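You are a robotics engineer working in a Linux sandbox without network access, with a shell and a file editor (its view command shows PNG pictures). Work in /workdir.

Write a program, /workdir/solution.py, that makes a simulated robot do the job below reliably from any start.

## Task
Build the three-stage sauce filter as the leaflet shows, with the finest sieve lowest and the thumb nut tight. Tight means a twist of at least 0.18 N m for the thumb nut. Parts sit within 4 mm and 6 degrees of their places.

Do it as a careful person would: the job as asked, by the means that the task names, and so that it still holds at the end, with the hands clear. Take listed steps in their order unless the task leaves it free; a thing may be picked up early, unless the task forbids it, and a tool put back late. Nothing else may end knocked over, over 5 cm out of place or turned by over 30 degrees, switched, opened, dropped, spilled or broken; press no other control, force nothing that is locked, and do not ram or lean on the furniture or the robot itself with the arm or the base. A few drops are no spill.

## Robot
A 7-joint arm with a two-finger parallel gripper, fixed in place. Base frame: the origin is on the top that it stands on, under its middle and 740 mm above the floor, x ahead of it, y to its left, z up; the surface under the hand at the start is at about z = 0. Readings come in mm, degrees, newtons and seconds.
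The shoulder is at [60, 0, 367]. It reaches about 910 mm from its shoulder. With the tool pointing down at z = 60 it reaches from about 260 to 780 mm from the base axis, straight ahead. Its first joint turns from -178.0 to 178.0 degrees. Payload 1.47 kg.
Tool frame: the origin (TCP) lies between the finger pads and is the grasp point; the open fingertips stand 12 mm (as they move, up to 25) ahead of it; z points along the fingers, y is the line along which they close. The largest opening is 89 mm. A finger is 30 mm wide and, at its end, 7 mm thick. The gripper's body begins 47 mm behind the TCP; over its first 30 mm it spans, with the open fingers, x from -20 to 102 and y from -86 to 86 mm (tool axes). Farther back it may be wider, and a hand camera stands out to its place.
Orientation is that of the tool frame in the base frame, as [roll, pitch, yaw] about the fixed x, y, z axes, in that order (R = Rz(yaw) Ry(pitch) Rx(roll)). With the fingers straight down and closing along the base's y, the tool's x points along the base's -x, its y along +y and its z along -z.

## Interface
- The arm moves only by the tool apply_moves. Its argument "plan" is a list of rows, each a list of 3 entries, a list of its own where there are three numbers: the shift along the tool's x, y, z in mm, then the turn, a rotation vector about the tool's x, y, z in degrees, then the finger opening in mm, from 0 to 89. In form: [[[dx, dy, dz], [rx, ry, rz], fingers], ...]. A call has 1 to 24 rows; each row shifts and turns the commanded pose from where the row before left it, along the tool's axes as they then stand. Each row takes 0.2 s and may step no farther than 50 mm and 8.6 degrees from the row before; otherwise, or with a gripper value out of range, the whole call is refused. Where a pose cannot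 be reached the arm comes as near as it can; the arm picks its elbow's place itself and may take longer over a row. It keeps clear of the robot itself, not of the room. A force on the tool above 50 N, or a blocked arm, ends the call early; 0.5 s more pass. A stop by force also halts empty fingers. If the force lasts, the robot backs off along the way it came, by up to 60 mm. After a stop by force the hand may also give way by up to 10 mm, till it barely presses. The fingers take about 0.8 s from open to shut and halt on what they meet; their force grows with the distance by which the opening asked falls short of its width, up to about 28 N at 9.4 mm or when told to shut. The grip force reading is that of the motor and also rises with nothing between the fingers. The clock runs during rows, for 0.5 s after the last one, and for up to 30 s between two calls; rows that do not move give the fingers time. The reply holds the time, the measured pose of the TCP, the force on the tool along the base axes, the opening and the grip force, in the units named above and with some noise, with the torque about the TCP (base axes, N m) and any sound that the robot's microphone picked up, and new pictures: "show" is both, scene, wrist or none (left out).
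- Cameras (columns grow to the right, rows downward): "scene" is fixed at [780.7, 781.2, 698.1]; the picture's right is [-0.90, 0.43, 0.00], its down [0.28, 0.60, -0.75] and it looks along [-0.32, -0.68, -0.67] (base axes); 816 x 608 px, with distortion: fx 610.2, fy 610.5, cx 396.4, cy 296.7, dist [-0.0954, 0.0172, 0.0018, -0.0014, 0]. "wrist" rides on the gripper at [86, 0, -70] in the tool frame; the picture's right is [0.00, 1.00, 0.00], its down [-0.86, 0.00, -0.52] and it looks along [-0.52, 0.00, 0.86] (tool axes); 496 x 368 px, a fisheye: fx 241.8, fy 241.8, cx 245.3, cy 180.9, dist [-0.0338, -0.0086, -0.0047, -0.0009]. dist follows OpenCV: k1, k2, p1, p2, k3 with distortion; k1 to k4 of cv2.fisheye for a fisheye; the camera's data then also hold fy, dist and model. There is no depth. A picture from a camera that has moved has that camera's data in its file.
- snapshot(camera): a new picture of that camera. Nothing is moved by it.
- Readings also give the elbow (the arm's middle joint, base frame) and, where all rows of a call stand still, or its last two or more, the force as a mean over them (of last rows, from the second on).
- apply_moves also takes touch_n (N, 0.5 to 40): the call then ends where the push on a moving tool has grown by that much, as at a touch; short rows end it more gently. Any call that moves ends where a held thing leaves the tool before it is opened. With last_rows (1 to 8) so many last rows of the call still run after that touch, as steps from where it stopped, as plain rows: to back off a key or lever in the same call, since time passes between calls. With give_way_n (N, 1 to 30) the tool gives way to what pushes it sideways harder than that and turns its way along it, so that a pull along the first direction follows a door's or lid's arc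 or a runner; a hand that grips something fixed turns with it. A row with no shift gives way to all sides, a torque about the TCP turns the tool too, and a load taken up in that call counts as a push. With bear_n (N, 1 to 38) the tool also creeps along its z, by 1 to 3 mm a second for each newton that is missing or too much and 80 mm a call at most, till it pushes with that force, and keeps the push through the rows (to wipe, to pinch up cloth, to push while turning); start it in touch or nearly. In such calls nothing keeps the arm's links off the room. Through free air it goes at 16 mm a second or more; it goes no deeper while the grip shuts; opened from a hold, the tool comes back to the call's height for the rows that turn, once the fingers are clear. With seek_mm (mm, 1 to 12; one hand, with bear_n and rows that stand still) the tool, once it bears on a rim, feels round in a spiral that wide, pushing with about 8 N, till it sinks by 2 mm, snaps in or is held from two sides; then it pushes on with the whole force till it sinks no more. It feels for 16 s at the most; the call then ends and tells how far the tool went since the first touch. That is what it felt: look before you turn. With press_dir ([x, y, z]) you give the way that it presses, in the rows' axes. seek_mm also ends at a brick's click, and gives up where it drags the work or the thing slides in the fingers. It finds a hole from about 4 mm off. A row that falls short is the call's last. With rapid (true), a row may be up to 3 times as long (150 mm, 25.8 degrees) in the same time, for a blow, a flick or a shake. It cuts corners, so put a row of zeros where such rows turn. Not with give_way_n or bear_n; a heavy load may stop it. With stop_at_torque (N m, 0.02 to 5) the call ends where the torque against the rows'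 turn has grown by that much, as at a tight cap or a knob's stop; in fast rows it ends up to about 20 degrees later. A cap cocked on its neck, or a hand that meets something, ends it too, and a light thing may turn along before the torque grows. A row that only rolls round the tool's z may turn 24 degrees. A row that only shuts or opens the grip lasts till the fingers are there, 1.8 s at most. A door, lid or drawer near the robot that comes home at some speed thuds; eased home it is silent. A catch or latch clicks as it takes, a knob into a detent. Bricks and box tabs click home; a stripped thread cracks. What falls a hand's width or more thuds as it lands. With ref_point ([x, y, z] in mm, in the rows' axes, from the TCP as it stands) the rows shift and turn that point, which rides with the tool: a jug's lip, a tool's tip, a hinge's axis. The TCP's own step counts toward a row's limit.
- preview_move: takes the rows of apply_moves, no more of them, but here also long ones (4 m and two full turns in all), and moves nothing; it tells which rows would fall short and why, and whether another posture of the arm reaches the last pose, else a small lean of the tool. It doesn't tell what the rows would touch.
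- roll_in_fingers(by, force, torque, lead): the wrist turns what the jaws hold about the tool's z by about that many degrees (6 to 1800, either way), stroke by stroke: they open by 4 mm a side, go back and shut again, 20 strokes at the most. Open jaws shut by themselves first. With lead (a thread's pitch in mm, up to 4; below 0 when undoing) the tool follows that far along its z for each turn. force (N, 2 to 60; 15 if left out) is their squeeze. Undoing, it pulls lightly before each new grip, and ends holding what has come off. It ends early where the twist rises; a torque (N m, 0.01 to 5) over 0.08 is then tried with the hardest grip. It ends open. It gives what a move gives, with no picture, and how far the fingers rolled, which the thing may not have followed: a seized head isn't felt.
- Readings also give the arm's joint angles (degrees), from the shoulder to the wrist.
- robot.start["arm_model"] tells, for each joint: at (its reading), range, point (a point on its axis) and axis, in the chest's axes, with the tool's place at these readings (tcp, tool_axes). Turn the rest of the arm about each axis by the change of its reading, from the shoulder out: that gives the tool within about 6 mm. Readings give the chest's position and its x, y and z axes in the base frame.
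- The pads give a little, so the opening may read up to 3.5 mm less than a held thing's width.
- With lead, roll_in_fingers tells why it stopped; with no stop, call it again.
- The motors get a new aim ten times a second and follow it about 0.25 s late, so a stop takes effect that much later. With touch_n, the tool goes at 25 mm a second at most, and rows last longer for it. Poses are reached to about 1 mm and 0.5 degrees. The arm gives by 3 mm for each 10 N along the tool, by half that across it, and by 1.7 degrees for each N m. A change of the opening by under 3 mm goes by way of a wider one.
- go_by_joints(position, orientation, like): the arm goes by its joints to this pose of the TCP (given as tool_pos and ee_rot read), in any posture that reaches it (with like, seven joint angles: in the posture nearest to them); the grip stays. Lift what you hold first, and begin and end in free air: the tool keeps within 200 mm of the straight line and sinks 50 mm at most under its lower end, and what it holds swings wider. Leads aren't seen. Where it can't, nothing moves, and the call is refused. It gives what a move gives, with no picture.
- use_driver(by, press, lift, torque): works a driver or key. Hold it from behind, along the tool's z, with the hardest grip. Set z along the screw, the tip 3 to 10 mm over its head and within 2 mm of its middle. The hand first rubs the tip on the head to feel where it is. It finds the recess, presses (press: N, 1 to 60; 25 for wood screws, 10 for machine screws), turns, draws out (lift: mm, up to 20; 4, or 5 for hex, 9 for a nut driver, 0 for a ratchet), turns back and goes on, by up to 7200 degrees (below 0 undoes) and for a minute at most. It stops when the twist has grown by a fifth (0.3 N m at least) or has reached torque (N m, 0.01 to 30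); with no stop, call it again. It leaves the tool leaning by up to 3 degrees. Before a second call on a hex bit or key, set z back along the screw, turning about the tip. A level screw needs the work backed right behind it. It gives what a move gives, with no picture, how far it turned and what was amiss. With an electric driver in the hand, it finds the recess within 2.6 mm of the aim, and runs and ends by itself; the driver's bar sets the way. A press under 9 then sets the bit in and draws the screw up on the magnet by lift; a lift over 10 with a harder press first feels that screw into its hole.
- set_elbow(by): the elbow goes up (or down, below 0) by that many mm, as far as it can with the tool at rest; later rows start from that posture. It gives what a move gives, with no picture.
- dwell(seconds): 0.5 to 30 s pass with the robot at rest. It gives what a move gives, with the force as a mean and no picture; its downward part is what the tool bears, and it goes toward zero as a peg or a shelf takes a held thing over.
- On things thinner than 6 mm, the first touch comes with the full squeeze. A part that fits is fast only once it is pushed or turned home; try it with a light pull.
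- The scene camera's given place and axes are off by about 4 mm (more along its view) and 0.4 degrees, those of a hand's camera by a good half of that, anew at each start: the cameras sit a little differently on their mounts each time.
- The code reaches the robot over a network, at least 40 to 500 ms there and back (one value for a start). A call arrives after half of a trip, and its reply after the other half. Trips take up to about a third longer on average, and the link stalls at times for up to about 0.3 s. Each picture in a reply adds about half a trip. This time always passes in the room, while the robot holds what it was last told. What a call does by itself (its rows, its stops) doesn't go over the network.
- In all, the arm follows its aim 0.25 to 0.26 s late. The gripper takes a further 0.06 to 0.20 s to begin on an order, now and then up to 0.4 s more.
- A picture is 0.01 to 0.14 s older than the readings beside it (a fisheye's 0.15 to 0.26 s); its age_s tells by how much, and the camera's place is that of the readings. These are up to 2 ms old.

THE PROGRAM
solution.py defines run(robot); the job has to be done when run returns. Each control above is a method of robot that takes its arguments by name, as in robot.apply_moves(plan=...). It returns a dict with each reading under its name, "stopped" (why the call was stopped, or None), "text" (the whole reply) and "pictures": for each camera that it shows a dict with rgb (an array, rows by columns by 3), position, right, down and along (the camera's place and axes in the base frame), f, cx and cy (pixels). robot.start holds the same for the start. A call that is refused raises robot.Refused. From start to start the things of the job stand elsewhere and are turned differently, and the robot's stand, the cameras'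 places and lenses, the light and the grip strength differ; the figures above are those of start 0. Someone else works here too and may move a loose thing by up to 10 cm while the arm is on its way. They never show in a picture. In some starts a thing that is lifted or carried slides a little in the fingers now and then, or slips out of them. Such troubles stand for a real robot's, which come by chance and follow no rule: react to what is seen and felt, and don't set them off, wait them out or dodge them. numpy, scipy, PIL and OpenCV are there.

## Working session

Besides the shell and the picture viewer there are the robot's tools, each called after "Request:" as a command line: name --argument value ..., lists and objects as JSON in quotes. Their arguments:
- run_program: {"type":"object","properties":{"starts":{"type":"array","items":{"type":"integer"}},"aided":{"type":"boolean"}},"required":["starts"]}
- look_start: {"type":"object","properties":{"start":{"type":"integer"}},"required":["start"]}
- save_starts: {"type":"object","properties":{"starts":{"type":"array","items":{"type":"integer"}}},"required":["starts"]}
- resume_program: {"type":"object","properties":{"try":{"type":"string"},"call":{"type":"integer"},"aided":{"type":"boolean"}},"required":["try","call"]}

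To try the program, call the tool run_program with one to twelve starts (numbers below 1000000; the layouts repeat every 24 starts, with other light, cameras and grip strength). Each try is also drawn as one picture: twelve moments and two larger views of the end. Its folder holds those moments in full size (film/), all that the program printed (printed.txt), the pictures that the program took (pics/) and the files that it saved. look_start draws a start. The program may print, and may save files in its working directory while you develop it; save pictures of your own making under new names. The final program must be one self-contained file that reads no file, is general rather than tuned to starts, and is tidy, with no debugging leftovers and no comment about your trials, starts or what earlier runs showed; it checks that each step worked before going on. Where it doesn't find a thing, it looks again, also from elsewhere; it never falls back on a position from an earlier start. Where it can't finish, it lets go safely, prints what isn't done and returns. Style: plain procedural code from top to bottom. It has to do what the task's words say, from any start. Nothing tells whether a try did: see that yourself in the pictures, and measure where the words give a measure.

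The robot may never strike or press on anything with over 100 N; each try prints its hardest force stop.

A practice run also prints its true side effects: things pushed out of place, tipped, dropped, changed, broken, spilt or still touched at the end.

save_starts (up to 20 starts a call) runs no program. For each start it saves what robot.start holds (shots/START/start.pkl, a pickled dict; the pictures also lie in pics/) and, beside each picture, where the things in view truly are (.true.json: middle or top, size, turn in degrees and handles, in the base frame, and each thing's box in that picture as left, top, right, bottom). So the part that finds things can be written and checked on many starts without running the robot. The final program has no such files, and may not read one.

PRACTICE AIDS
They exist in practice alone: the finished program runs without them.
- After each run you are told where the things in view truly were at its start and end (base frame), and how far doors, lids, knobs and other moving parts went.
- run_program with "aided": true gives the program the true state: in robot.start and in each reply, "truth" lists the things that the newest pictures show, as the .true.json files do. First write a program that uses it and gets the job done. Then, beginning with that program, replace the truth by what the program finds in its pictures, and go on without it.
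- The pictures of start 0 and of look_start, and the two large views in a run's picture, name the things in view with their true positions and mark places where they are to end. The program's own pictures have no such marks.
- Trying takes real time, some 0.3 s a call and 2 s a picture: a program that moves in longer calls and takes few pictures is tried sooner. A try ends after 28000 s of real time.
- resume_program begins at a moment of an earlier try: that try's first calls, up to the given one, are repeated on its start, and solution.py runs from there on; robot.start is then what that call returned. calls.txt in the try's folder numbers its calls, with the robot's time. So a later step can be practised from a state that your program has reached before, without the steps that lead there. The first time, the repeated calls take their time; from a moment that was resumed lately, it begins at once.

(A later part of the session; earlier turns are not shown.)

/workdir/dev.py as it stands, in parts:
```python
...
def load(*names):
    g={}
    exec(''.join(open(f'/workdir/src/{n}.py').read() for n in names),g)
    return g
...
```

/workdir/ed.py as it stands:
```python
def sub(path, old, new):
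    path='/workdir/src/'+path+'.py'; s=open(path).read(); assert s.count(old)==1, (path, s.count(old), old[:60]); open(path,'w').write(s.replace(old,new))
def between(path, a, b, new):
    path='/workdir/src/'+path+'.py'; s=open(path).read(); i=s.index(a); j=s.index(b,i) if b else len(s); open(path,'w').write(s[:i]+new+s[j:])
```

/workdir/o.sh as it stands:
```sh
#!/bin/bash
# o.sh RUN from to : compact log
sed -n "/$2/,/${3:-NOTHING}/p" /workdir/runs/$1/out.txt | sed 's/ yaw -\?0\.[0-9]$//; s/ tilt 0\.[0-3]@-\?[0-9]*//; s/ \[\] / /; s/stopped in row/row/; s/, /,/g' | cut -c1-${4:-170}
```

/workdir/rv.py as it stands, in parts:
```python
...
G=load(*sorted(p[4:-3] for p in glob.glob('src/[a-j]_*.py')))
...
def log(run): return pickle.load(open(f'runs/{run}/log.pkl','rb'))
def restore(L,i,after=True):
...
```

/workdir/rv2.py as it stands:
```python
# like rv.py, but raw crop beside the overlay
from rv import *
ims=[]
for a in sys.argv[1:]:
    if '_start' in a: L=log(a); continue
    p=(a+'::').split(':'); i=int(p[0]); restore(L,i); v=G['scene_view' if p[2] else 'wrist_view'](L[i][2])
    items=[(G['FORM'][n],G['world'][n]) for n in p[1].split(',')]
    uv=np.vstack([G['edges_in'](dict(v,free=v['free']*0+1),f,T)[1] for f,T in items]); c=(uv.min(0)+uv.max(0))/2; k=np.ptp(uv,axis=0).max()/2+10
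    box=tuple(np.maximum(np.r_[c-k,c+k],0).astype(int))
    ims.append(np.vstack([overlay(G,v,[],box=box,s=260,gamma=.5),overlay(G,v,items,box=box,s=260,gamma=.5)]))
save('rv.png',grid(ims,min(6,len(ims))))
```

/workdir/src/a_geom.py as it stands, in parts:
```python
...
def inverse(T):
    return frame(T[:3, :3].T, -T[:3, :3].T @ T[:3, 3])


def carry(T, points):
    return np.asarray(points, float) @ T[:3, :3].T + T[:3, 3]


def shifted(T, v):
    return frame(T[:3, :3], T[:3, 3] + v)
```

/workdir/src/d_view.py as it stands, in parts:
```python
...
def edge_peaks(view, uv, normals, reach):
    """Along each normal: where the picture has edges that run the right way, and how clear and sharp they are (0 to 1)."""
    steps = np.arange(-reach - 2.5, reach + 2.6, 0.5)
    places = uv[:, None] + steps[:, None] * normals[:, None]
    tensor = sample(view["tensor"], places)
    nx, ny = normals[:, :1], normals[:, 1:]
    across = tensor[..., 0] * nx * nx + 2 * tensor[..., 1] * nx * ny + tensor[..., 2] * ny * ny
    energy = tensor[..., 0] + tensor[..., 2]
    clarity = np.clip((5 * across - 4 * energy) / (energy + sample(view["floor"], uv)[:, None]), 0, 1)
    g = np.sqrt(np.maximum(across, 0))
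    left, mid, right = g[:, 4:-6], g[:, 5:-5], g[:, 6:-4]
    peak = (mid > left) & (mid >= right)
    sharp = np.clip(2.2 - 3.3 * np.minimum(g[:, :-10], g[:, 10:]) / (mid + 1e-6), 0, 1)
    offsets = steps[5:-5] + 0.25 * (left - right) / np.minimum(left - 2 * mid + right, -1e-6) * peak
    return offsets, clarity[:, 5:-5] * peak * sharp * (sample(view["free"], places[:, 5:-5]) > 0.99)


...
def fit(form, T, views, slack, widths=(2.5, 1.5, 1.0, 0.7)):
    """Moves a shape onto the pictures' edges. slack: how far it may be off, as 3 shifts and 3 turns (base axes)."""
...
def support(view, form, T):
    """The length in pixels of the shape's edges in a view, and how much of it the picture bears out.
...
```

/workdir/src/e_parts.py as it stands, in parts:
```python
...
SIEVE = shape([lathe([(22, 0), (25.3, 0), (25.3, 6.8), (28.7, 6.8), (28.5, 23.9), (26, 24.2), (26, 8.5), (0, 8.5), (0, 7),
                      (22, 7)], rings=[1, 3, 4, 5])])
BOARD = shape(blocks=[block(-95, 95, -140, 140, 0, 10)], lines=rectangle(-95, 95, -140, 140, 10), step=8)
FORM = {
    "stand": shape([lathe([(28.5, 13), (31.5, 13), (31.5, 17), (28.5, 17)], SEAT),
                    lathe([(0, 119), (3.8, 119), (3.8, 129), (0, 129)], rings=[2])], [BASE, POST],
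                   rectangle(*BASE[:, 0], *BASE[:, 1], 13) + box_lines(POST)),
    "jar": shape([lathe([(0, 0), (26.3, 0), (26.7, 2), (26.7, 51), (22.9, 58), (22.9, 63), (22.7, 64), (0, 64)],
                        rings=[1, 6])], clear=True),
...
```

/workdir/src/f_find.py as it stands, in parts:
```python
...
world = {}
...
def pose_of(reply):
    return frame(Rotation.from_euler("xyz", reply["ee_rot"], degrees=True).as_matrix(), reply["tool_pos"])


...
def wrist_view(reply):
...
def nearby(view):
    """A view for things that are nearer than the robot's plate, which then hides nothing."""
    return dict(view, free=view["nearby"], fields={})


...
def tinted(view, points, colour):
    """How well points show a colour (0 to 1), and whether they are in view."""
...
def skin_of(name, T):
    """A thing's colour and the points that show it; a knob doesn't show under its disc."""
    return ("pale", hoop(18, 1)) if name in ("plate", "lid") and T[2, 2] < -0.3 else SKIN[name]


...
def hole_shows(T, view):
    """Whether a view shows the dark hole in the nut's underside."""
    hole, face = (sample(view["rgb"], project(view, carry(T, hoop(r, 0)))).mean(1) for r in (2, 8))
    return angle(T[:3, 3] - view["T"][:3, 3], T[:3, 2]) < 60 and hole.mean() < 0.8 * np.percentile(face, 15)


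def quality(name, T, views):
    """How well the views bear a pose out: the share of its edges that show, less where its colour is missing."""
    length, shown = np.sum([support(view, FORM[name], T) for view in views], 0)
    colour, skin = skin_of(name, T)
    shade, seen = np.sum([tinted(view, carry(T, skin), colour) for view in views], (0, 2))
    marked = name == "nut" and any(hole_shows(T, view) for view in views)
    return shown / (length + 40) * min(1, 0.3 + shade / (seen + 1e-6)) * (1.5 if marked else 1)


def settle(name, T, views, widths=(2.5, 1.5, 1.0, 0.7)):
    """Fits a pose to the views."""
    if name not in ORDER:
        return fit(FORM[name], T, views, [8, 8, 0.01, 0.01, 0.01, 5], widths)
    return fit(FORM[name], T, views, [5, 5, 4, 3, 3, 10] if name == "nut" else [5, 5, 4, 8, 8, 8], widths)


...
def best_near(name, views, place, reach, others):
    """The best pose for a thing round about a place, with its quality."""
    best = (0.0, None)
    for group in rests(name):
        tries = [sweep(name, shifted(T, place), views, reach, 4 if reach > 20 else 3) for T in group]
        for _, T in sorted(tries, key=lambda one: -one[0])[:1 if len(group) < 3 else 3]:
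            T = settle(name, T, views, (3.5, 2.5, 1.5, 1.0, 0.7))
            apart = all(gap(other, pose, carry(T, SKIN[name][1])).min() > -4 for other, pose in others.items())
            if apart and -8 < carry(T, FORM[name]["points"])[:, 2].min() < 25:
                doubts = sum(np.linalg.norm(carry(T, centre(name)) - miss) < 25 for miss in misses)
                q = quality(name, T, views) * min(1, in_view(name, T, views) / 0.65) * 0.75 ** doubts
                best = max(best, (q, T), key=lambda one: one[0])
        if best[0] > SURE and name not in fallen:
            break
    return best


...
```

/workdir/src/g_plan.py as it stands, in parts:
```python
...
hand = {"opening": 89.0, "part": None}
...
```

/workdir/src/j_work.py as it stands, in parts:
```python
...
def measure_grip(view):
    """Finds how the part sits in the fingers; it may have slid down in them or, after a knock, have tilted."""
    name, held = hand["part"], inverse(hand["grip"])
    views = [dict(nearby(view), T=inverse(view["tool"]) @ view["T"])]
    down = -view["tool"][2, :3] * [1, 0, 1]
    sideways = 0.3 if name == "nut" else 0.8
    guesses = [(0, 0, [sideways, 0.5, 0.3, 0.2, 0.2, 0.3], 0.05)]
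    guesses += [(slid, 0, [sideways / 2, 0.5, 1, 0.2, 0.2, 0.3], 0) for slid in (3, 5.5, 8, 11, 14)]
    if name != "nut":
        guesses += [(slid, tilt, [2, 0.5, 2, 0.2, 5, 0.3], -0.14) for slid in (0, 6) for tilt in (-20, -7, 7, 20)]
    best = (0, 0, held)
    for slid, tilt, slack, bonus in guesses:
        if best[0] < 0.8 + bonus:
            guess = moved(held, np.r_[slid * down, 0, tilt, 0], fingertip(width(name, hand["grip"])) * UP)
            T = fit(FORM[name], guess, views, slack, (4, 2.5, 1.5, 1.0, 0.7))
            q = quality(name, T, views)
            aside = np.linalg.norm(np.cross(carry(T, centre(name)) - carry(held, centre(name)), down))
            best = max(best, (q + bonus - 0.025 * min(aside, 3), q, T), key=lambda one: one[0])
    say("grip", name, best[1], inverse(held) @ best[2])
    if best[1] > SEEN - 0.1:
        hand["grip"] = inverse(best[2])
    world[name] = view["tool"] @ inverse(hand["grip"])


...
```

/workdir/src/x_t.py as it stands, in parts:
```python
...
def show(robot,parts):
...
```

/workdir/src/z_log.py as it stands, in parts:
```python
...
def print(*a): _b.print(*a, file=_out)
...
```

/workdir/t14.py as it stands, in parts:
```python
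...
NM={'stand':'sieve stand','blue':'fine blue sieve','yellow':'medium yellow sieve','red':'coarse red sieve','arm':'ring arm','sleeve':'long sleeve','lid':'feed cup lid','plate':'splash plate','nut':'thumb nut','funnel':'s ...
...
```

```bash
cd /workdir && ./o.sh 016_start100 "^#259 " NOTHING 110 | grep -v "^#[0-9]* t[0-9]* \(grip\|close\)" | head -80
```

```text
#259 t872 track plate 0.54 [254.6,-511.4,10.0] yaw -14.8
#259 t872    search plate 0.60 [259.0,-512.5,16.0] tilt 129.3@166 yaw 154.4
#259 t872 plan plate inf 
#264 t885 hunt plate 0.57 [254.8,-511.5,8.1] tilt 0.5@-41
#264 t885 plan plate 1.46 [255.1,-511.5,10.0]
#266 t897 track plate 0.53 [254.8,-511.3,10.0]
#266 t897    search plate 0.58 [259.3,-512.5,16.0] tilt 129.4@165 yaw 154.5
#266 t897 plan plate inf 
#271 t910 hunt plate 0.58 [255.1,-511.3,7.9] tilt 0.5@-115
#271 t910 plan plate 1.67 [255.0,-511.3,7.9] tilt 0.5@-44
#273 t923 track plate 0.55 [254.4,-511.3,10.0]
#273 t923    search plate 0.59 [258.9,-512.5,15.8] tilt 128.6@166 yaw 154.2
#273 t923 plan plate inf 
#278 t937 hunt plate 0.58 [254.8,-511.5,8.2] tilt 0.5@-36
#278 t937 plan plate 1.46 [255.1,-511.5,10.0]
#280 t948 track plate 0.56 [254.5,-511.3,10.0]
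#280 t948    search plate 0.59 [254.9,-511.4,10.4] tilt 1.3@160
#283 t958 shut plate 12.70 [0.5,-0.0,37.5] tilt 179.9@180 yaw -15.0
#284 t960 route  2.57 
#287 t965 mate cup 0.45 [235.5,-345.8,167.6] yaw -179.2
#288 t968 mate cup 0.43 [235.5,-345.9,167.6] yaw -179.1
#289  ! row 17: touch [-0.1,0.7,1.3]
#289 t972 pushed plate -0.22 [0.8,-0.1,-0.2] yaw 179.8
#292 t977 level plate 0.29 [1.0,-0.8,0.0]
#292 t977 free plate 0.33 [-0.6,-1.0,3.5] tilt 1.6@51
#292 t977 mate cup 0.67 [235.8,-345.7,167.6] yaw -179.1
#292 t977 plan lid 1.55 [207.0,-496.6,10.0]
#292 t977 route  3.25 
#295 t984 track lid 0.74 [199.0,-493.8,10.0]
#295 t984    search lid 0.75 [198.5,-493.6,9.0] tilt 0.4@-0
#298 t993 shut lid 20.10 [0.3,0.0,37.1] tilt 179.8@-153 yaw -30.0
#299 t995 route  0.19 
#302 t1000 mate cup 0.47 [235.9,-345.8,167.6] yaw -179.1
#303 t1003 mate cup 0.46 [235.3,-345.5,167.6] yaw -179.1
#304 t1007 pushed lid -5.75 [0.9,-1.0,-5.8] yaw -179.9
#307 t1012 mate cup 0.52 [235.4,-345.4,167.6] yaw -179.0
#308 t1014 mate cup 0.50 [235.4,-345.3,167.6] yaw -178.9
#309 t1018 pushed lid -5.25 [0.4,-0.3,-5.3] yaw 179.8
#312 t1022 mate cup 0.53 [235.4,-345.5,167.6] yaw -178.9
#313 t1024 mate cup 0.51 [235.3,-345.3,167.6] yaw -178.8
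#314 t1028 pushed lid -4.05 [-0.4,0.7,-4.1] yaw -179.9
#317 t1032 mate cup 0.54 [235.2,-345.3,167.6] yaw -178.7
#318 t1035 mate cup 0.51 [235.2,-345.3,167.6] yaw -178.6
#319 t1039 pushed lid -6.35 [-0.6,1.1,-6.4] yaw 179.7
#320 t1040 route  1.31 
#325  ! row 18: touch [0.2,0.8,0.6]
#325 t1051 put lid 0.00 [87.0,-395.4,-10.5] yaw -45.1
#327 t1054 plan lid 3.08 [87.0,-395.4,-10.5] yaw -45.1
#329 t1060 track lid 0.66 [87.4,-395.6,-0.0] yaw -45.5
#329 t1060    search lid 0.67 [87.5,-395.8,-0.0] tilt 0.9@103
#332 t1068 shut lid 19.60 [-0.1,-0.1,41.2] tilt 179.8@90 yaw -30.0
#333  ! row 6: the held thing left the tool [-0.4,-1.4,-0.5]
The lid slipped out of the fingers.
#340 t1083 hunt lid 0.75 [96.0,-405.1,-0.3] tilt 1.5@-175
#340 t1083 plan lid 1.71 [95.7,-405.2,-0.0]
#342 t1090 track lid 0.77 [95.6,-405.5,-0.0]
#342 t1090    search lid 0.77 [95.4,-405.4,-0.6]
#345 t1099 shut lid 20.00 [0.6,0.0,38.2] tilt 179.8@-180 yaw -29.8
#346 t1101 route  3.00 
#349 t1106 mate cup 0.53 [235.4,-345.9,167.6] yaw -178.5
#350 t1108 mate cup 0.52 [235.3,-345.9,167.6] yaw -178.5
#351 t1112 pushed lid -5.23 [0.8,-1.0,-5.2] yaw -165.1
#354 t1116 mate cup 0.56 [235.3,-345.8,167.6] yaw -178.5
#355 t1119 mate cup 0.48 [235.3,-345.8,167.6] yaw -178.4
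#356 t1122 pushed lid -4.83 [1.1,0.4,-4.8] yaw -165.2
#359 t1126 mate cup 0.52 [235.6,-345.7,167.6] yaw -178.4
#360 t1129 mate cup 0.46 [235.6,-345.7,167.6] yaw -178.4
#361 t1132 pushed lid -4.13 [0.2,-0.1,-4.1] yaw -164.7
#364 t1136 mate cup 0.53 [235.5,-345.8,167.6] yaw -178.3
#365 t1139 mate cup 0.46 [235.5,-345.7,167.6] yaw -178.3
#366 t1143 pushed lid -3.93 [-0.7,0.8,-3.9] yaw -165.3
#367 t1144 route  8.65 
#372  ! row 12: touch [-0.5,0.1,0.2]
#372 t1154 put lid 0.00 [86.9,-396.0,-2.0] yaw -15.1
#374 t1157 plan lid 1.77 [86.9,-396.0,-2.0] yaw -15.1
#376 t1162 track lid 0.76 [89.1,-397.1,-0.0] yaw -15.4
#376 t1162    search lid 0.78 [89.0,-397.0,-0.6]
#379 t1171 shut lid 20.10 [-0.8,0.0,37.5] tilt 179.9@-90 yaw -29.8
#380 t1173 route  3.00 
#383 t1178 mate cup 0.45 [235.4,-345.7,167.6] yaw -178.2
```

```bash
cd /workdir && python - <<'E'
import sys; sys.path.insert(0,'/workdir')
from rv import *
L=log('016_start100')
for i in list(range(296,326))+list(range(378,390)):
    r=L[i][2]; tr={t['name']:t for t in r.get('truth',[])}
    f=lambda k:[(t['centre'],t['tilt']) for n,t in tr.items() if k in n]
    print(i,L[i][0][:5],len(L[i][1].get('plan',[])),r['tool_pos'],r['contact_force'],r['opening'],f('lid'),f('cup'),(r.get('stopped') or '')[:20])
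E
./o.sh 016_start100 "^#298 " "^#309" 110; ./o.sh 016_start100 "^#383 " NOTHING 110
```

```text
296 apply 8 [199.2, -494.7, 88.2] [-0.1, 0.0, 0.1] 40.4 [([199.0, -494.0, 24.0], 0)] [([236.0, -346.0, 189.0], 0), ([199.0, -494.0, 24.0], 0)] 
297 apply 11 [198.6, -493.7, 47.1] [-0.7, -0.4, 0.2] 40.4 [([199.0, -494.0, 24.0], 0)] [([236.0, -346.0, 189.0], 0), ([199.0, -494.0, 24.0], 0)] 
298 apply 1 [198.5, -493.8, 47.1] [0.3, 0.0, 0.0] 20.1 [([199.0, -494.0, 24.0], 0)] [([236.0, -346.0, 189.0], 0), ([199.0, -494.0, 24.0], 0)] 
299 apply 6 [199.3, -494.6, 137.7] [-0.2, 0.7, 0.1] 20.1 [([200.0, -495.0, 114.0], 0)] [([236.0, -346.0, 189.0], 0), ([200.0, -495.0, 114.0], 0)] 
300 go_by 0 [199.4, -494.2, 260.0] [0.3, -0.2, -0.5] 20.1 [([200.0, -495.0, 236.0], 0)] [([236.0, -346.0, 189.0], 0), ([200.0, -495.0, 236.0], 0)] 
301 go_by 0 [235.6, -345.7, 271.8] [0.4, -0.6, 0.2] 20.1 [([236.0, -346.0, 248.0], 0)] [([236.0, -346.0, 189.0], 0), ([236.0, -346.0, 248.0], 0)] 
302 apply 1 [235.6, -345.8, 271.8] [-0.2, 0.0, -0.1] 20.1 [([236.0, -346.0, 248.0], 0)] [([236.0, -346.0, 189.0], 0), ([236.0, -346.0, 248.0], 0)] 
303 apply 4 [236.4, -346.7, 255.4] [0.0, -0.3, -0.2] 20.1 [([237.0, -347.0, 232.0], 0)] [([236.0, -346.0, 189.0], 0), ([237.0, -347.0, 232.0], 0)] 
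304 apply 13 [234.2, -344.3, 245.3] [1.2, 0.4, -0.3] 20.1 [([235.0, -345.0, 222.0], 0)] [([235.0, -346.0, 189.0], 0), ([235.0, -345.0, 222.0], 0)] 
305 apply 4 [234.9, -344.0, 282.9] [0.4, 0.3, -0.7] 20.1 [([235.0, -344.0, 259.0], 0)] [([235.0, -346.0, 189.0], 0), ([235.0, -344.0, 259.0], 0)] 
306 go_by 0 [235.3, -345.7, 282.7] [0.5, 0.7, -0.6] 20.1 [([236.0, -346.0, 259.0], 0)] [([235.0, -346.0, 189.0], 0), ([236.0, -346.0, 259.0], 0)] 
307 apply 1 [235.3, -345.7, 282.6] [-0.3, -0.1, -0.2] 20.1 [([236.0, -346.0, 259.0], 0)] [([235.0, -346.0, 189.0], 0), ([236.0, -346.0, 259.0], 0)] 
308 apply 4 [236.0, -345.5, 266.2] [-0.6, -0.5, -0.4] 20.1 [([236.0, -346.0, 243.0], 0)] [([235.0, -346.0, 189.0], 0), ([236.0, -346.0, 243.0], 0)] 
309 apply 13 [234.9, -344.8, 245.8] [0.3, -0.5, 0.4] 20.1 [([236.0, -345.0, 222.0], 0)] [([235.0, -346.0, 189.0], 0), ([236.0, -345.0, 222.0], 0)] 
310 apply 4 [235.3, -344.9, 282.5] [-0.1, -0.6, 0.3] 20.1 [([236.0, -345.0, 259.0], 0)] [([235.0, -346.0, 189.0], 0), ([236.0, -345.0, 259.0], 0)] 
311 go_by 0 [235.6, -345.2, 283.3] [0.2, 0.1, -0.9] 20.1 [([236.0, -345.0, 260.0], 0)] [([235.0, -346.0, 189.0], 0), ([236.0, -345.0, 260.0], 0)] 
312 apply 1 [235.6, -345.2, 283.3] [-0.7, 0.0, -0.3] 20.1 [([236.0, -345.0, 260.0], 0)] [([235.0, -346.0, 189.0], 0), ([236.0, -345.0, 260.0], 0)] 
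313 apply 4 [235.4, -345.2, 265.1] [-0.1, 0.4, -0.2] 20.1 [([236.0, -345.0, 242.0], 0)] [([235.0, -346.0, 189.0], 0), ([236.0, -345.0, 242.0], 0)] 
314 apply 13 [235.5, -345.7, 247.0] [-0.6, 0.7, -1.2] 20.1 [([236.0, -346.0, 223.0], 0)] [([235.0, -346.0, 189.0], 0), ([236.0, -346.0, 223.0], 0)] 
315 apply 4 [236.0, -344.7, 283.0] [-0.1, -0.8, -0.7] 20.1 [([236.0, -345.0, 259.0], 0)] [([235.0, -346.0, 189.0], 0), ([236.0, -345.0, 259.0], 0)] 
316 go_by 0 [236.1, -345.1, 282.6] [-0.5, 0.3, -0.2] 20.1 [([236.0, -345.0, 259.0], 0)] [([235.0, -346.0, 189.0], 0), ([236.0, -345.0, 259.0], 0)] 
317 apply 1 [236.1, -345.0, 282.6] [0.1, -0.9, -0.1] 20.1 [([236.0, -345.0, 259.0], 0)] [([235.0, -346.0, 189.0], 0), ([236.0, -345.0, 259.0], 0)] 
318 apply 4 [235.0, -344.9, 266.4] [-0.4, 0.4, -0.7] 20.1 [([235.0, -345.0, 243.0], 0)] [([235.0, -346.0, 189.0], 0), ([235.0, -345.0, 243.0], 0)] 
319 apply 14 [235.7, -346.2, 244.7] [-0.4, 0.2, -0.5] 20.1 [([236.0, -346.0, 221.0], 0)] [([235.0, -346.0, 189.0], 0), ([236.0, -346.0, 221.0], 0)] 
320 apply 4 [236.7, -345.6, 284.1] [0.2, -0.2, -0.3] 20.1 [([237.0, -346.0, 261.0], 0)] [([236.0, -346.0, 189.0], 0), ([237.0, -346.0, 261.0], 0)] 
321 go_by 0 [181.9, -387.5, 330.0] [0.4, 0.0, -1.5] 20.1 [([183.0, -388.0, 306.0], 1)] [([236.0, -346.0, 189.0], 0), ([183.0, -388.0, 306.0], 1)] 
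322 go_by 0 [87.4, -395.1, 87.3] [0.3, 0.8, -1.1] 20.1 [([88.0, -395.0, 64.0], 0)] [([236.0, -346.0, 189.0], 0), ([88.0, -395.0, 64.0], 0)] 
323 apply 1 [87.5, -395.3, 87.7] [-0.9, 0.2, -0.3] 20.1 [([88.0, -396.0, 64.0], 0)] [([236.0, -346.0, 189.0], 0), ([88.0, -396.0, 64.0], 0)] 
324 apply 1 [87.3, -395.0, 59.4] [0.0, -0.2, -0.6] 20.1 [([87.0, -395.0, 36.0], 0)] [([236.0, -346.0, 189.0], 0), ([87.0, -395.0, 36.0], 0)] 
325 apply 19 [87.0, -395.4, 37.3] [0.2, 0.8, 0.6] 20.1 [([87.0, -396.0, 14.0], 0)] [([236.0, -346.0, 189.0], 0), ([87.0, -396.0, 14.0], 0)] stopped in row 18: t
378 apply 11 [89.4, -398.1, 37.5] [-0.7, -0.2, 0.1] 39.7 [([89.0, -398.0, 14.0], 0)] [([236.0, -346.0, 189.0], 0), ([89.0, -398.0, 14.0], 0)] 
379 apply 1 [89.4, -397.9, 37.5] [-0.2, 0.2, -0.3] 20.1 [([89.0, -397.0, 14.0], 0)] [([236.0, -346.0, 189.0], 0), ([89.0, -397.0, 14.0], 0)] 
380 apply 6 [88.6, -397.4, 127.2] [0.8, -0.4, -0.1] 20.1 [([88.0, -397.0, 103.0], 0)] [([236.0, -346.0, 189.0], 0), ([88.0, -397.0, 103.0], 0)] 
381 go_by 0 [173.9, -385.7, 330.2] [-0.3, 0.4, -0.1] 20.1 [([174.0, -385.0, 306.0], 1)] [([236.0, -346.0, 189.0], 0), ([174.0, -385.0, 306.0], 1)] 
382 go_by 0 [236.4, -346.0, 273.3] [-0.5, 0.0, -0.7] 20.1 [([236.0, -346.0, 250.0], 0)] [([236.0, -346.0, 189.0], 0), ([236.0, -346.0, 250.0], 0)] 
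383 apply 1 [236.4, -346.0, 272.9] [0.1, 0.4, 0.3] 20.1 [([236.0, -346.0, 249.0], 0)] [([236.0, -346.0, 189.0], 0), ([236.0, -346.0, 249.0], 0)] 
384 apply 4 [236.7, -346.5, 256.2] [0.2, 0.7, -0.3] 20.1 [([236.0, -346.0, 232.0], 0)] [([236.0, -346.0, 189.0], 0), ([236.0, -346.0, 232.0], 0)] 
385 apply 14 [235.9, -345.4, 240.9] [-0.5, 0.2, -0.1] 20.1 [([235.0, -345.0, 217.0], 0)] [([236.0, -346.0, 189.0], 0), ([235.0, -345.0, 217.0], 0)] stopped in row 13: t
386 apply 2 [235.1, -346.4, 241.0] [0.0, 0.0, -0.2] 20.1 [([235.0, -346.0, 217.0], 0)] [([236.0, -346.0, 189.0], 0), ([235.0, -346.0, 217.0], 0)] 
387 apply 1 [235.2, -346.4, 241.0] [-0.3, 0.4, 0.9] 29.5 [([235.0, -346.0, 217.0], 0)] [([236.0, -346.0, 189.0], 0), ([235.0, -346.0, 217.0], 0)] 
388 apply 3 [234.1, -347.0, 310.9] [-0.3, -0.2, 0.6] 29.5 [([235.0, -346.0, 217.0], 0)] [([236.0, -346.0, 189.0], 0), ([235.0, -346.0, 217.0], 0)] 
389 apply 1 [234.2, -347.2, 310.6] [-0.9, 0.5, -0.2] 88.7 [([235.0, -346.0, 217.0], 0)] [([236.0, -346.0, 189.0], 0), ([235.0, -346.0, 217.0], 0)] 
#298 t993 shut lid 20.10 [0.3,0.0,37.1] tilt 179.8@-153 yaw -30.0
#299 t995 route  0.19 
#302 t1000 grip lid 0.19 [-0.0,-0.0,-1.4]
#302 t1000 mate cup 0.47 [235.9,-345.8,167.6] yaw -179.1
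#303 t1003 grip lid 0.23 [-0.3,0.0,-10.7]
#303 t1003 mate cup 0.46 [235.3,-345.5,167.6] yaw -179.1
#304 t1007 pushed lid -5.75 [0.9,-1.0,-5.8] yaw -179.9
#307 t1012 grip lid 0.14 [-4.0,2.0,0.3]
#307 t1012 mate cup 0.52 [235.4,-345.4,167.6] yaw -179.0
#308 t1014 grip lid 0.15 [0.0,0.2,-8.3]
#308 t1014 mate cup 0.50 [235.4,-345.3,167.6] yaw -178.9
#309 t1018 pushed lid -5.25 [0.4,-0.3,-5.3] yaw 179.8
#383 t1178 grip lid 0.12 [-1.0,0.7,-0.0]
#383 t1178 mate cup 0.45 [235.4,-345.7,167.6] yaw -178.2
#384 t1180 grip lid 0.17 [-0.0,-0.1,-11.8]
#384 t1180 mate cup 0.42 [235.2,-345.7,167.6] yaw -178.2
#385  ! row 13: touch [-0.5,0.2,-0.1]
#385 t1184 pushed lid 0.10 [-0.1,-0.6,0.1] yaw -165.1
#386 t1185 eased lid 1.14 [0.1,0.1,134.5] yaw -165.1
#389 t1190 level lid 0.63 [0.8,0.4,-0.0]
#389 t1190 free lid 0.65 [1.5,0.3,-1.4] tilt 0.7@162
The filter is built and the thumb nut is tight.
```

```bash
cd /workdir && python rv2.py 016_start100 302:lid 303:lid 350:lid 383:lid; grep -h "grip lid" runs/01[456]*/out.txt | awk '{print $5}' | sort | awk '{a[NR]=$1} END{print NR, a[1],a[int(NR*.1)],a[int(NR*.25)],a[int(NR*.5)],a[int(NR*.75)]}'; for n in jar sleeve arm nut funnel blue yellow red cup plate lid; do echo -n "$n: "; grep -h "grip $n" runs/01[56]*/out.txt | awk '{print $5}' | sort | awk '{a[NR]=$1} END{print NR, a[1],a[int(NR*.1)],a[int(NR*.25)],a[int(NR*.5)],a[int(NR*.75)]}'; done
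```

```text
84 0.07 0.13 0.19 0.30 0.46
jar: 59 0.19 0.28 0.40 0.44 0.52
sleeve: 50 0.45 0.49 0.51 0.56 0.66
arm: 44 0.35 0.50 0.60 0.63 0.67
nut: 67 0.20 0.34 0.38 0.42 0.50
funnel: 44 0.38 0.43 0.46 0.48 0.51
blue: 40 0.41 0.43 0.47 0.51 0.54
yellow: 41 0.35 0.41 0.43 0.51 0.55
red: 46 0.39 0.40 0.43 0.47 0.50
cup: 40 0.39 0.47 0.53 0.56 0.59
plate: 46 0.25 0.29 0.32 0.37 0.44
lid: 64 0.07 0.12 0.16 0.25 0.38
```

View /workdir/my/rv.png

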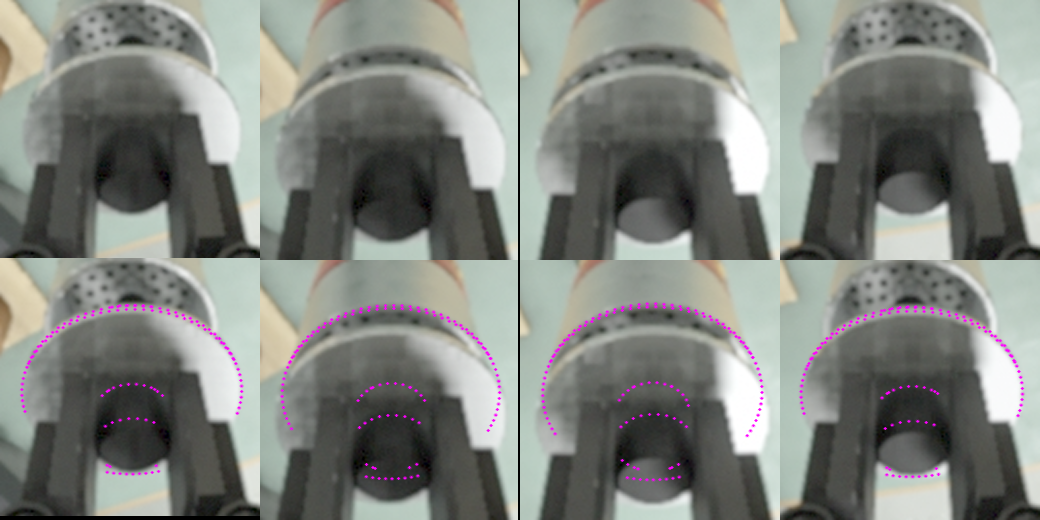

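```bash
cd /workdir && cat t32.py par.sh; sed -n 1,30p t14.py
```

```text
# sequential measure_grip from the grip at shutting, against truth
from t14 import *
import re,collections
res=[]
for run in sys.argv[1:]:
    L=log(run); txt=open(f'runs/{run}/out.txt').read(); G['say']=note
    for m in re.finditer(r'#(\d+) t\d+ shut (\w+)',txt):
        i,n=int(m[1]),m[2]; restore(L,i)
        if not hand['part']: continue
        p=FORM[n]['points']; c0=(p.max(0)+p.min(0)*[1,1,0])/2
        for j in range(i+1,len(L)):
            if L[j][3]['hand']['part']!=n: break
            r=L[j][2]
            if 'wrist' not in r.get('pictures',{}): continue
            t={t['name']:t for t in r.get('truth',[])}.get(NM[n])
            if t is None: continue
            hand['reply']=r; measure_grip(wrist_view(r)); T=world[n]; e=pose_of(r)[:3,:3].T@(t['centre']-carry(T,c0)); a=angle(T[:3,2],UP); tt=t['tilt']
            if abs(180-a-tt)<abs(a-tt): tt=180-tt
            res.append((n,np.linalg.norm(e),abs(a-tt),Q[n]))
            if np.linalg.norm(e)>2.6 or abs(a-tt)>2.5: print(run[4:],j,n,f'q{Q[n]:.2f}',e.round(1),f'{a:.0f}/{tt}')
for n in ORDER:
    a=np.array([r[1:] for r in res if r[0]==n]); print(n,len(a),a.mean(0).round(2),end=' | ')
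print()
#!/bin/bash
# par.sh script args... : two procs
cd /workdir; export OMP_NUM_THREADS=1 OPENBLAS_NUM_THREADS=1; s=$1; shift; a=(); b=(); i=0; for x in "$@"; do if ((i++%2)); then a+=($x); else b+=($x); fi; done
python $s "${a[@]}" > o1.txt 2>&1 & python $s "${b[@]}" > o2.txt 2>&1; wait; cat o2.txt o1.txt
# offline: survey from logged pictures, compare with truth, then plan everything
from rv import *
import time,builtins
globals().update({k:v for k,v in G.items() if k not in('__builtins__',)})
NM={'stand':'sieve stand','blue':'fine blue sieve','yellow':'medium yellow sieve','red':'coarse red sieve','arm':'ring arm','sleeve':'long sleeve','lid':'feed cup lid','plate':'splash plate','nut':'thumb nut','funnel':'steel funnel','cup':'feed cup','jar':'catch jar'}
class Fake:
    Refused=KeyError
    def __init__(s,L):
        s.start=L[0][2]; P=[e[2] for e in L[1:] if 'wrist' in e[2].get('pictures',{})]; s.last=s.start
        s.both=[r for r in P if 'scene' in r['pictures']][:3]; s.one=[r for r in P[:3] if 'scene' not in r['pictures']] or [s.both[1]]
        s.one+=s.one[-1:]*3
    def go_by_joints(s,**k): return s.last
    def apply_moves(s,show=None,**k):
        if show: s.last=(s.both if show=='both' else s.one).pop(0)
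        return s.last
Q={}
def note(tag,n,q,T): Q[n]=q
def replay(run):
    L=log(run); R=Fake(L)
    for k in ('world','cameras','fitted','table','fallen'): G[k].clear()
    hand.update(opening=89.,part=None); G['say']=note; Q.clear()
    learn_arm(R.start); take_note(R.start,pose_of(R.start)); survey(R); return L
def plan_all():
    out=[]; q=np.array([0,0,0,110,0,60,0.]); t0=time.time()
    aw=awkward_parts(q); out.append(f'{time.time()-t0:.0f}s')
    for n in aw:
        p,_=choose_pick(n,False,q,[]); out.append(f'CLEAR {n} {p[0]:.0f}')
        if np.isfinite(p[0]): world[n]=resting(n,np.eye(3),centre(n),free_spot(n))
    for n in ORDER:
        if n not in world: world[n]=seat(n); continue
```

```bash
cd /workdir && cp -r src src_bak4 && python - <<'E'
from ed import *
sub('d_view','sharp = np.clip(2.2 - 3.3','sharp = np.clip(view.get("leeway", 2.2) - 3.3')
sub('j_work','views = [dict(nearby(view), T=inverse(view["tool"]) @ view["T"])]','views = [dict(nearby(view), T=inverse(view["tool"]) @ view["T"], leeway=float(__import__("os").environ.get("LW",2.2)))]')
E
R=$(ls runs | grep -E '^01[56]_'); (time LW=2.2 ./par.sh t32.py $R) 2>&1 | tail -40
```

```text
start100 365 lid q0.14 [ -0.6  -0.4 -11.7] 0/0
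start100 370 lid q0.32 [ 2.1 -0.6 -2.9] 1/0
start102 128 lid q0.51 [ 3.2  0.1 -1.5] 70/70
start104 90 nut q0.45 [ 1.2  0.  -0.9] 90/93
start104 130 jar q0.37 [0.4 0.7 1.7] 0/4
start104 131 jar q0.41 [0.2 1.1 1.8] 0/4
start104 135 jar q0.35 [0.2 1.  2. ] 0/4
start104 136 jar q0.41 [0.6 0.9 1.9] 0/4
start104 186 nut q0.40 [ 1.4 -0.3 -0.8] 90/87
start104 317 red q0.55 [-5.2  0.6  2.7] 78/76
start104 339 red q0.50 [-6.2  0.2  4.6] 77/78
start104 356 red q0.44 [-6.5 -1.   4. ] 90/100
start104 373 red q0.43 [-6.5 -0.7  3.7] 90/100
start111 105 jar q0.58 [-1.1 -0.1  2.4] 0/0
start115 145 lid q0.44 [-2.3 -0.   3.4] 70/77
start97 243 yellow q0.51 [-0.7  0.3  2.7] 0/1
start97 244 yellow q0.49 [-0.7 -0.4  2.6] 0/1
jar 24 [1.57 0.97 0.47] | sleeve 24 [0.57 0.24 0.59] | arm 22 [0.81 0.19 0.62] | nut 32 [0.84 0.63 0.42] | funnel 24 [0.73 0.51 0.47] | blue 22 [1.39 0.31 0.51] | yellow 22 [1.17 0.36 0.47] | red 27 [1.9  1.17 0.46] | cup 22 [0.8  0.33 0.56] | plate 26 [0.9  0.18 0.37] | lid 45 [5.28 0.39 0.25] | 
start80 68 nut q0.51 [ 1.   0.  -0.9] 90/93
start80 81 nut q0.54 [ 1.2  0.1 -1. ] 90/87
start80 96 nut q0.37 [ 4.3  0.  -3.4] 90/94
start80 109 nut q0.55 [ 1.   0.2 -0.9] 90/93
start80 122 nut q0.33 [ 9.2 -0.  -7.9] 90/96
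start80 135 nut q0.51 [ 0.9  0.1 -0.8] 90/87
start80 148 nut q0.53 [ 0.8  0.2 -1. ] 90/93
start80 161 nut q0.38 [ 5.3  0.3 -4.4] 90/94
start80 176 nut q0.41 [ 1.3 -0.  -1. ] 0/3
start82 79 nut q0.39 [ 0.4 -0.2 -0.2] 90/87
start103 89 funnel q0.46 [-1.2  0.5  0.4] 0/4
start103 107 red q0.51 [-4.9  0.7  2.8] 90/85
start107 207 nut q0.48 [ 0.6 -0.4 -1. ] 0/3
start107 208 nut q0.35 [ 0.6  0.3 -0.6] 0/3
start112 126 funnel q0.47 [-2.6  0.4  1.9] 90/89
start112 193 nut q0.51 [ 0.8 -0.6 -1. ] 90/93
start112 217 nut q0.20 [ 5.1 -0.5 -7.3] 0/26
jar 24 [1.07 0.46 0.45] | sleeve 26 [0.8  0.34 0.59] | arm 22 [0.99 0.36 0.61] | nut 37 [1.73 2.07 0.45] | funnel 20 [0.98 0.56 0.48] | blue 18 [1.1  0.45 0.49] | yellow 19 [0.86 0.4  0.53] | red 19 [1.1  0.73 0.48] | cup 18 [0.98 0.32 0.54] | plate 20 [0.9  0.4  0.39] | lid 19 [1.56 0.26 0.35] | 

real	1m6.924s
user	1m51.071s
sys	0m8.683s
```

```bash
cd /workdir && R=$(ls runs | grep -E '^01[56]_'); for lw in 2.8 3.5; do LW=$lw ./par.sh t32.py $R > my/g$lw.txt; grep -c '^start' my/g$lw.txt; grep ' lid q' my/g$lw.txt | head -20; grep '^jar' my/g$lw.txt; done
```

```text
41
start72 184 lid q0.24 [  1.7   0.2 -14.6] 0/0
start100 350 lid q0.22 [  0.5  -0.3 -11.6] 0/0
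start100 354 lid q0.08 [ -0.1   0.1 -11.9] 0/0
start100 355 lid q0.16 [ -0.3  -0.6 -11.4] 0/0
start100 359 lid q0.08 [  0.3  -0.5 -11.1] 0/0
start100 360 lid q0.12 [  0.3   0.  -12.2] 0/0
start100 364 lid q0.08 [  0.7   0.1 -11.6] 0/0
start100 365 lid q0.14 [ -0.5  -0.4 -11.7] 0/0
start100 370 lid q0.34 [ 3.  -0.9 -4.1] 0/0
start102 128 lid q0.51 [ 3.2  0.  -1.5] 70/70
start115 145 lid q0.45 [-2.3 -0.   3.4] 70/77
jar 24 [1.56 0.97 0.47] | sleeve 24 [0.57 0.23 0.6 ] | arm 22 [0.79 0.19 0.63] | nut 32 [0.84 0.63 0.43] | funnel 24 [0.74 0.51 0.49] | blue 22 [1.38 0.31 0.52] | yellow 22 [1.17 0.36 0.49] | red 27 [1.89 1.17 0.47] | cup 22 [0.8  0.33 0.56] | plate 26 [0.93 0.18 0.38] | lid 45 [3.44 0.37 0.26] | 
jar 24 [1.08 0.46 0.46] | sleeve 26 [0.8  0.34 0.59] | arm 22 [0.99 0.36 0.62] | nut 37 [1.67 2.07 0.45] | funnel 20 [0.99 0.57 0.49] | blue 18 [1.1  0.46 0.51] | yellow 19 [0.86 0.4  0.54] | red 19 [1.1  0.73 0.49] | cup 18 [0.97 0.32 0.54] | plate 20 [0.91 0.4  0.4 ] | lid 19 [1.56 0.27 0.35] | 
41
start72 184 lid q0.24 [  1.2   0.3 -13.3] 0/0
start100 350 lid q0.23 [  0.5  -0.3 -11.6] 0/0
start100 354 lid q0.09 [ -0.1   0.1 -11.9] 0/0
start100 355 lid q0.16 [ -0.3  -0.6 -11.4] 0/0
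start100 359 lid q0.08 [  0.3  -0.5 -11.1] 0/0
start100 360 lid q0.13 [  0.3   0.  -12.2] 0/0
start100 364 lid q0.08 [  0.8   0.1 -11.6] 0/0
start100 365 lid q0.15 [ -0.5  -0.4 -11.7] 0/0
start100 370 lid q0.33 [ 3.1 -0.9 -4.3] 0/0
start102 128 lid q0.51 [ 3.2  0.  -1.5] 70/70
start115 145 lid q0.45 [-2.3 -0.   3.4] 70/77
jar 24 [1.56 0.97 0.48] | sleeve 24 [0.57 0.23 0.6 ] | arm 22 [0.8  0.19 0.63] | nut 32 [0.84 0.63 0.43] | funnel 24 [0.74 0.51 0.49] | blue 22 [1.38 0.31 0.52] | yellow 22 [1.16 0.36 0.49] | red 27 [1.9  1.17 0.48] | cup 22 [0.79 0.33 0.57] | plate 26 [0.95 0.18 0.38] | lid 45 [3.47 0.36 0.26] | 
jar 24 [1.08 0.46 0.46] | sleeve 26 [0.8  0.34 0.59] | arm 22 [0.99 0.36 0.62] | nut 37 [1.63 2.07 0.45] | funnel 20 [0.99 0.57 0.49] | blue 18 [1.1  0.46 0.51] | yellow 19 [0.86 0.4  0.54] | red 19 [1.1  0.73 0.49] | cup 18 [0.97 0.32 0.55] | plate 20 [0.91 0.4  0.4 ] | lid 19 [1.55 0.26 0.36] | 
```

```bash
cd /workdir && cp src_bak4/d_view.py src_bak4/j_work.py src/ && cat > t43.py <<'E'
from t14 import *
for a in sys.argv[1:]:
    if '_start' in a: L=log(a); continue
    i0,i=map(int,a.split(':')); restore(L,i0); hand['reply']=L[i][2]; name=hand['part']; view=wrist_view(L[i][2]); held=inverse(hand['grip'])
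    views=[dict(nearby(view),T=inverse(view['tool'])@view['T'])]; down=-view['tool'][2,:3]*[1,0,1]
    for slid in (0,3,5.5,8,11,14):
        T=fit(FORM[name],shifted(held,slid*down),views,[.8,.5,.3,.2,.2,.3] if not slid else [.4,.5,1,.2,.2,.3],(4,2.5,1.5,1,.7))
        l,s=support(views[0],FORM[name],T); col,skin=skin_of(name,T); sh,seen=np.sum(tinted(views[0],carry(T,skin),col),1)
        print(i,slid,(T-held)[:3,3].round(1),f'len {l:.0f} share {s/(l+40):.2f} shade {sh:.1f}/{seen:.0f} q {quality(name,T,views):.2f}')
E
python t43.py 016_start100 298:302 298:303 345:349 345:350
```

```text
302 0 [-0.5 -0.2  0.4] len 441 share 0.30 shade 1.7/12 q 0.13
302 3 [0.  0.  1.4] len 434 share 0.36 shade 3.0/13 q 0.19
302 5.5 [-0.3 -0.   2.2] len 435 share 0.33 shade 3.0/13 q 0.18
302 8 [-0.7  0.   3.1] len 429 share 0.31 shade 3.0/14 q 0.16
302 11 [-1.1 -0.   4.5] len 427 share 0.27 shade 3.0/14 q 0.14
302 14 [-0.  -0.  14.1] len 442 share 0.05 shade 9.9/18 q 0.04
303 0 [-0.2 -0.3  0.3] len 444 share 0.34 shade 2.4/13 q 0.16
303 3 [-0.3 -0.4  1.4] len 435 share 0.36 shade 3.0/13 q 0.19
303 5.5 [-0.5 -0.4  1.9] len 436 share 0.35 shade 3.0/13 q 0.19
303 8 [0.1 0.  9.6] len 426 share 0.27 shade 7.3/16 q 0.20
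303 11 [-0.2  0.1 10.7] len 427 share 0.28 shade 8.0/16 q 0.23
303 14 [-0.9 -0.  12.2] len 425 share 0.30 shade 8.0/16 q 0.24
349 0 [-1.1 -0.2  0.1] len 441 share 0.37 shade 0.6/13 q 0.13
349 3 [-0.4 -0.2  1.2] len 432 share 0.37 shade 0.2/13 q 0.12
349 5.5 [-0.7 -0.1  2.1] len 428 share 0.34 shade 0.1/13 q 0.11
349 8 [-0.9  0.2  2.8] len 426 share 0.33 shade 0.1/14 q 0.10
349 11 [-1.4  0.4  4.3] len 427 share 0.28 shade 0.0/14 q 0.08
349 14 [ 0.3 -0.3 15. ] len 448 share 0.06 shade 6.2/18 q 0.04
350 0 [-1.5  0.   0.1] len 437 share 0.43 shade 0.7/12 q 0.16
350 3 [-0.4 -0.4  1.2] len 435 share 0.38 shade 0.3/13 q 0.12
350 5.5 [-0.7 -0.2  2.1] len 429 share 0.37 shade 0.3/13 q 0.12
350 8 [0.3 0.1 9.9] len 437 share 0.29 shade 7.1/17 q 0.21
350 11 [-0.2  0.  11.1] len 442 share 0.29 shade 8.0/18 q 0.21
350 14 [-0.6  0.  12.1] len 442 share 0.29 shade 7.7/18 q 0.21
```

```bash
cd /workdir && python - <<'E'
from ed import *
between('f_find','def quality(name, T, views):','def settle(','''def edge_share(name, T, views):
    """The share of a thing's edges that the views show."""
    length, shown = np.sum([support(view, FORM[name], T) for view in views], 0)
    return shown / (length + 40)


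def quality(name, T, views):
    """How well the views bear a pose out: the share of its edges that show, less where its colour is missing."""
    colour, skin = skin_of(name, T)
    shade, seen = np.sum([tinted(view, carry(T, skin), colour) for view in views], (0, 2))
    marked = name == "nut" and any(hole_shows(T, view) for view in views)
    return edge_share(name, T, views) * min(1, 0.3 + shade / (seen + 1e-6)) * (1.5 if marked else 1)


''')
sub('j_work','''            q = quality(name, T, views)
            aside''','''            q = edge_share(name, T, views)
            aside''')
sub('e_parts','(22, 7)], rings=[1, 3, 4, 5])','(22, 7)], rings=[0, 1, 3, 4, 5, 9])')
E
R=$(ls runs | grep -E '^01[56]_'); ./par.sh t32.py $R > my/g.txt; grep -c '^start' my/g.txt; grep -v ' nut q' my/g.txt | head -40
```

```text
41
start72 184 lid q0.39 [ 2.   0.3 -1.7] 0/0
start100 303 lid q0.35 [ 1.8  0.  -2.5] 0/0
start100 307 lid q0.40 [ 2.3 -0.1 -2.3] 1/0
start100 308 lid q0.38 [ 2.   0.4 -2.7] 0/0
start100 312 lid q0.39 [ 1.8 -0.4 -2.7] 1/0
start100 313 lid q0.39 [ 2.2 -0.5 -2.9] 0/0
start100 317 lid q0.39 [ 1.7  0.  -2.4] 0/0
start100 318 lid q0.40 [ 1.7  0.1 -2.6] 0/0
start100 323 lid q0.33 [ 2.   0.1 -2.4] 1/0
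start102 128 lid q0.60 [ 3.2  0.1 -1.5] 70/70
start104 130 jar q0.37 [0.4 0.7 1.7] 0/4
start104 131 jar q0.41 [0.2 1.1 1.8] 0/4
start104 135 jar q0.35 [0.2 1.  2. ] 0/4
start104 136 jar q0.41 [0.6 0.9 1.9] 0/4
start104 317 red q0.32 [-3.9 -0.3  3.1] 90/104
start104 339 red q0.44 [-5.3 -0.1  4.8] 105/102
start104 356 red q0.32 [-6.6 -0.9  4.1] 90/100
start104 373 red q0.31 [-6.8 -0.7  3.9] 90/100
start111 105 jar q0.58 [-1.1 -0.1  2.4] 0/0
start115 145 lid q0.44 [-2.3 -0.   3.4] 70/77
start97 243 yellow q0.51 [-0.7  0.3  2.7] 0/1
start97 244 yellow q0.49 [-0.7 -0.4  2.6] 0/1
jar 24 [1.57 0.97 0.47] | sleeve 24 [0.57 0.24 0.59] | arm 22 [0.81 0.19 0.65] | nut 32 [0.84 0.63 0.41] | funnel 24 [0.73 0.51 0.48] | blue 22 [1.39 0.31 0.51] | yellow 22 [1.17 0.36 0.48] | red 27 [1.88 1.71 0.44] | cup 22 [0.8  0.33 0.56] | plate 26 [0.9  0.18 0.46] | lid 45 [1.97 0.41 0.43] | 
start103 89 funnel q0.46 [-1.2  0.5  0.4] 0/4
start103 107 red q0.33 [-5.1  0.6  2.9] 90/85
start112 126 funnel q0.47 [-2.6  0.4  1.9] 90/89
jar 24 [1.07 0.46 0.45] | sleeve 26 [0.8  0.34 0.59] | arm 22 [0.99 0.36 0.65] | nut 37 [1.73 2.07 0.41] | funnel 20 [0.98 0.56 0.49] | blue 18 [1.11 0.45 0.49] | yellow 19 [0.86 0.4  0.53] | red 19 [1.11 0.73 0.47] | cup 18 [0.98 0.32 0.55] | plate 20 [0.9  0.4  0.47] | lid 19 [1.64 0.25 0.46] | 
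```

```bash
cd /workdir && cat > t44.py <<'E'
# signed grip errors (tool frame) at shutting and after each measure, upright grips only
from t14 import *
import re,collections
res=collections.defaultdict(list)
for run in sys.argv[1:]:
    L=log(run); txt=open(f'runs/{run}/out.txt').read(); G['say']=note
    for m in re.finditer(r'#(\d+) t\d+ shut (\w+)',txt):
        i,n=int(m[1]),m[2]; restore(L,i)
        if not hand['part'] or hand['grip'][2,2]>-.8: continue
        p=FORM[n]['points']; c0=(p.max(0)+p.min(0)*[1,1,0])/2; k=0; g0=hand['grip']
        for j in range(i+1,len(L)):
            if L[j][3]['hand']['part']!=n or k==2: break
            r=L[j][2]
            if 'wrist' not in r.get('pictures',{}): continue
            t={t['name']:t for t in r.get('truth',[])}.get(NM[n])
            if t is None: continue
            err=lambda T: pose_of(r)[:3,:3].T@(t['centre']-carry(T,c0))
            if k==0: res[n,0].append(err(pose_of(r)@inverse(g0)))
            hand['reply']=r; measure_grip(wrist_view(r)); k+=1; res[n,k].append(err(world[n]))
import os
pickle.dump(dict(res),open(f'my/e{sys.argv[1]}.pkl','wb'))
E
cat > t44b.py <<'E'
import pickle,glob,numpy as np,os
np.set_printoptions(precision=1,suppress=True)
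R={}
for f in glob.glob('my/e0*.pkl'):
    for k,v in pickle.load(open(f,'rb')).items(): R.setdefault(k,[]).extend(v)
    os.remove(f)
for n in dict.fromkeys(k[0] for k in R):
    print(n,len(R[n,0]),*[f"{np.median(R[n,k],0)}±{np.std(R[n,k],0)}" for k in range(3)])
E
R=$(ls runs | grep -E '^01[456]_'); ./par.sh t44.py $R; python t44b.py
```

```text
jar 31 [-0.  -0.   0.6]±[1.1 0.3 1.2] [-0.1 -0.1  0.8]±[0.8 0.3 0.9] [-0.3 -0.2  1. ]±[0.8 0.4 1. ]
sleeve 29 [ 0.3  0.1 -0.1]±[0.4 0.3 0.3] [ 0.4  0.2 -0.1]±[0.4 0.3 0.3] [0.6 0.2 0.2]±[0.4 0.4 0.4]
arm 33 [0.6 0.2 0. ]±[0.8 0.4 1.1] [0.6 0.1 0.1]±[0.4 0.4 0.5] [ 0.6  0.2 -0.1]±[0.4 0.3 0.5]
nut 44 [ 0.1 -0.1 -0.1]±[1.7 0.3 0.7] [ 0.3 -0.1 -0.3]±[1.8 0.4 1.4] [ 0.4  0.1 -0.1]±[1.3 0.3 0.7]
funnel 32 [ 0.4 -0.2 -0.2]±[0.5 0.4 0.5] [ 0.5 -0.  -0.1]±[0.5 0.3 0.4] [ 0.4 -0.   0.1]±[0.4 0.4 0.6]
blue 30 [ 0.6  0.  -0.6]±[0.6 0.3 1. ] [ 0.8  0.  -0.7]±[0.7 0.3 0.9] [ 0.6  0.1 -0.5]±[0.6 0.4 0.9]
yellow 31 [ 0.4  0.2 -0.2]±[0.4 0.3 1.1] [ 0.4  0.2 -0.3]±[0.5 0.3 1. ] [ 0.4  0.  -0.2]±[0.5 0.3 0.9]
red 30 [ 0.5 -0.1 -0.4]±[0.5 0.3 0.9] [ 0.6  0.  -0.1]±[0.6 0.3 0.8] [ 0.5 -0.  -0.1]±[0.5 0.3 0.8]
cup 30 [ 0.4 -0.  -0.1]±[0.5 0.4 0.6] [ 0.5  0.1 -0.3]±[0.4 0.4 0.5] [ 0.4  0.  -0.2]±[0.5 0.3 0.4]
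plate 32 [ 0.9 -0.  -0.5]±[0.9 0.3 1.1] [ 0.6 -0.1 -0.6]±[0.5 0.3 0.4] [ 0.4 -0.2 -0.4]±[0.4 0.3 0.3]
lid 33 [ 0.6  0.  -1.2]±[0.6 0.3 0.5] [ 0.8 -0.  -1.3]±[0.6 0.4 0.6] [ 1.1 -0.  -1.2]±[0.6 0.4 0.7]
```

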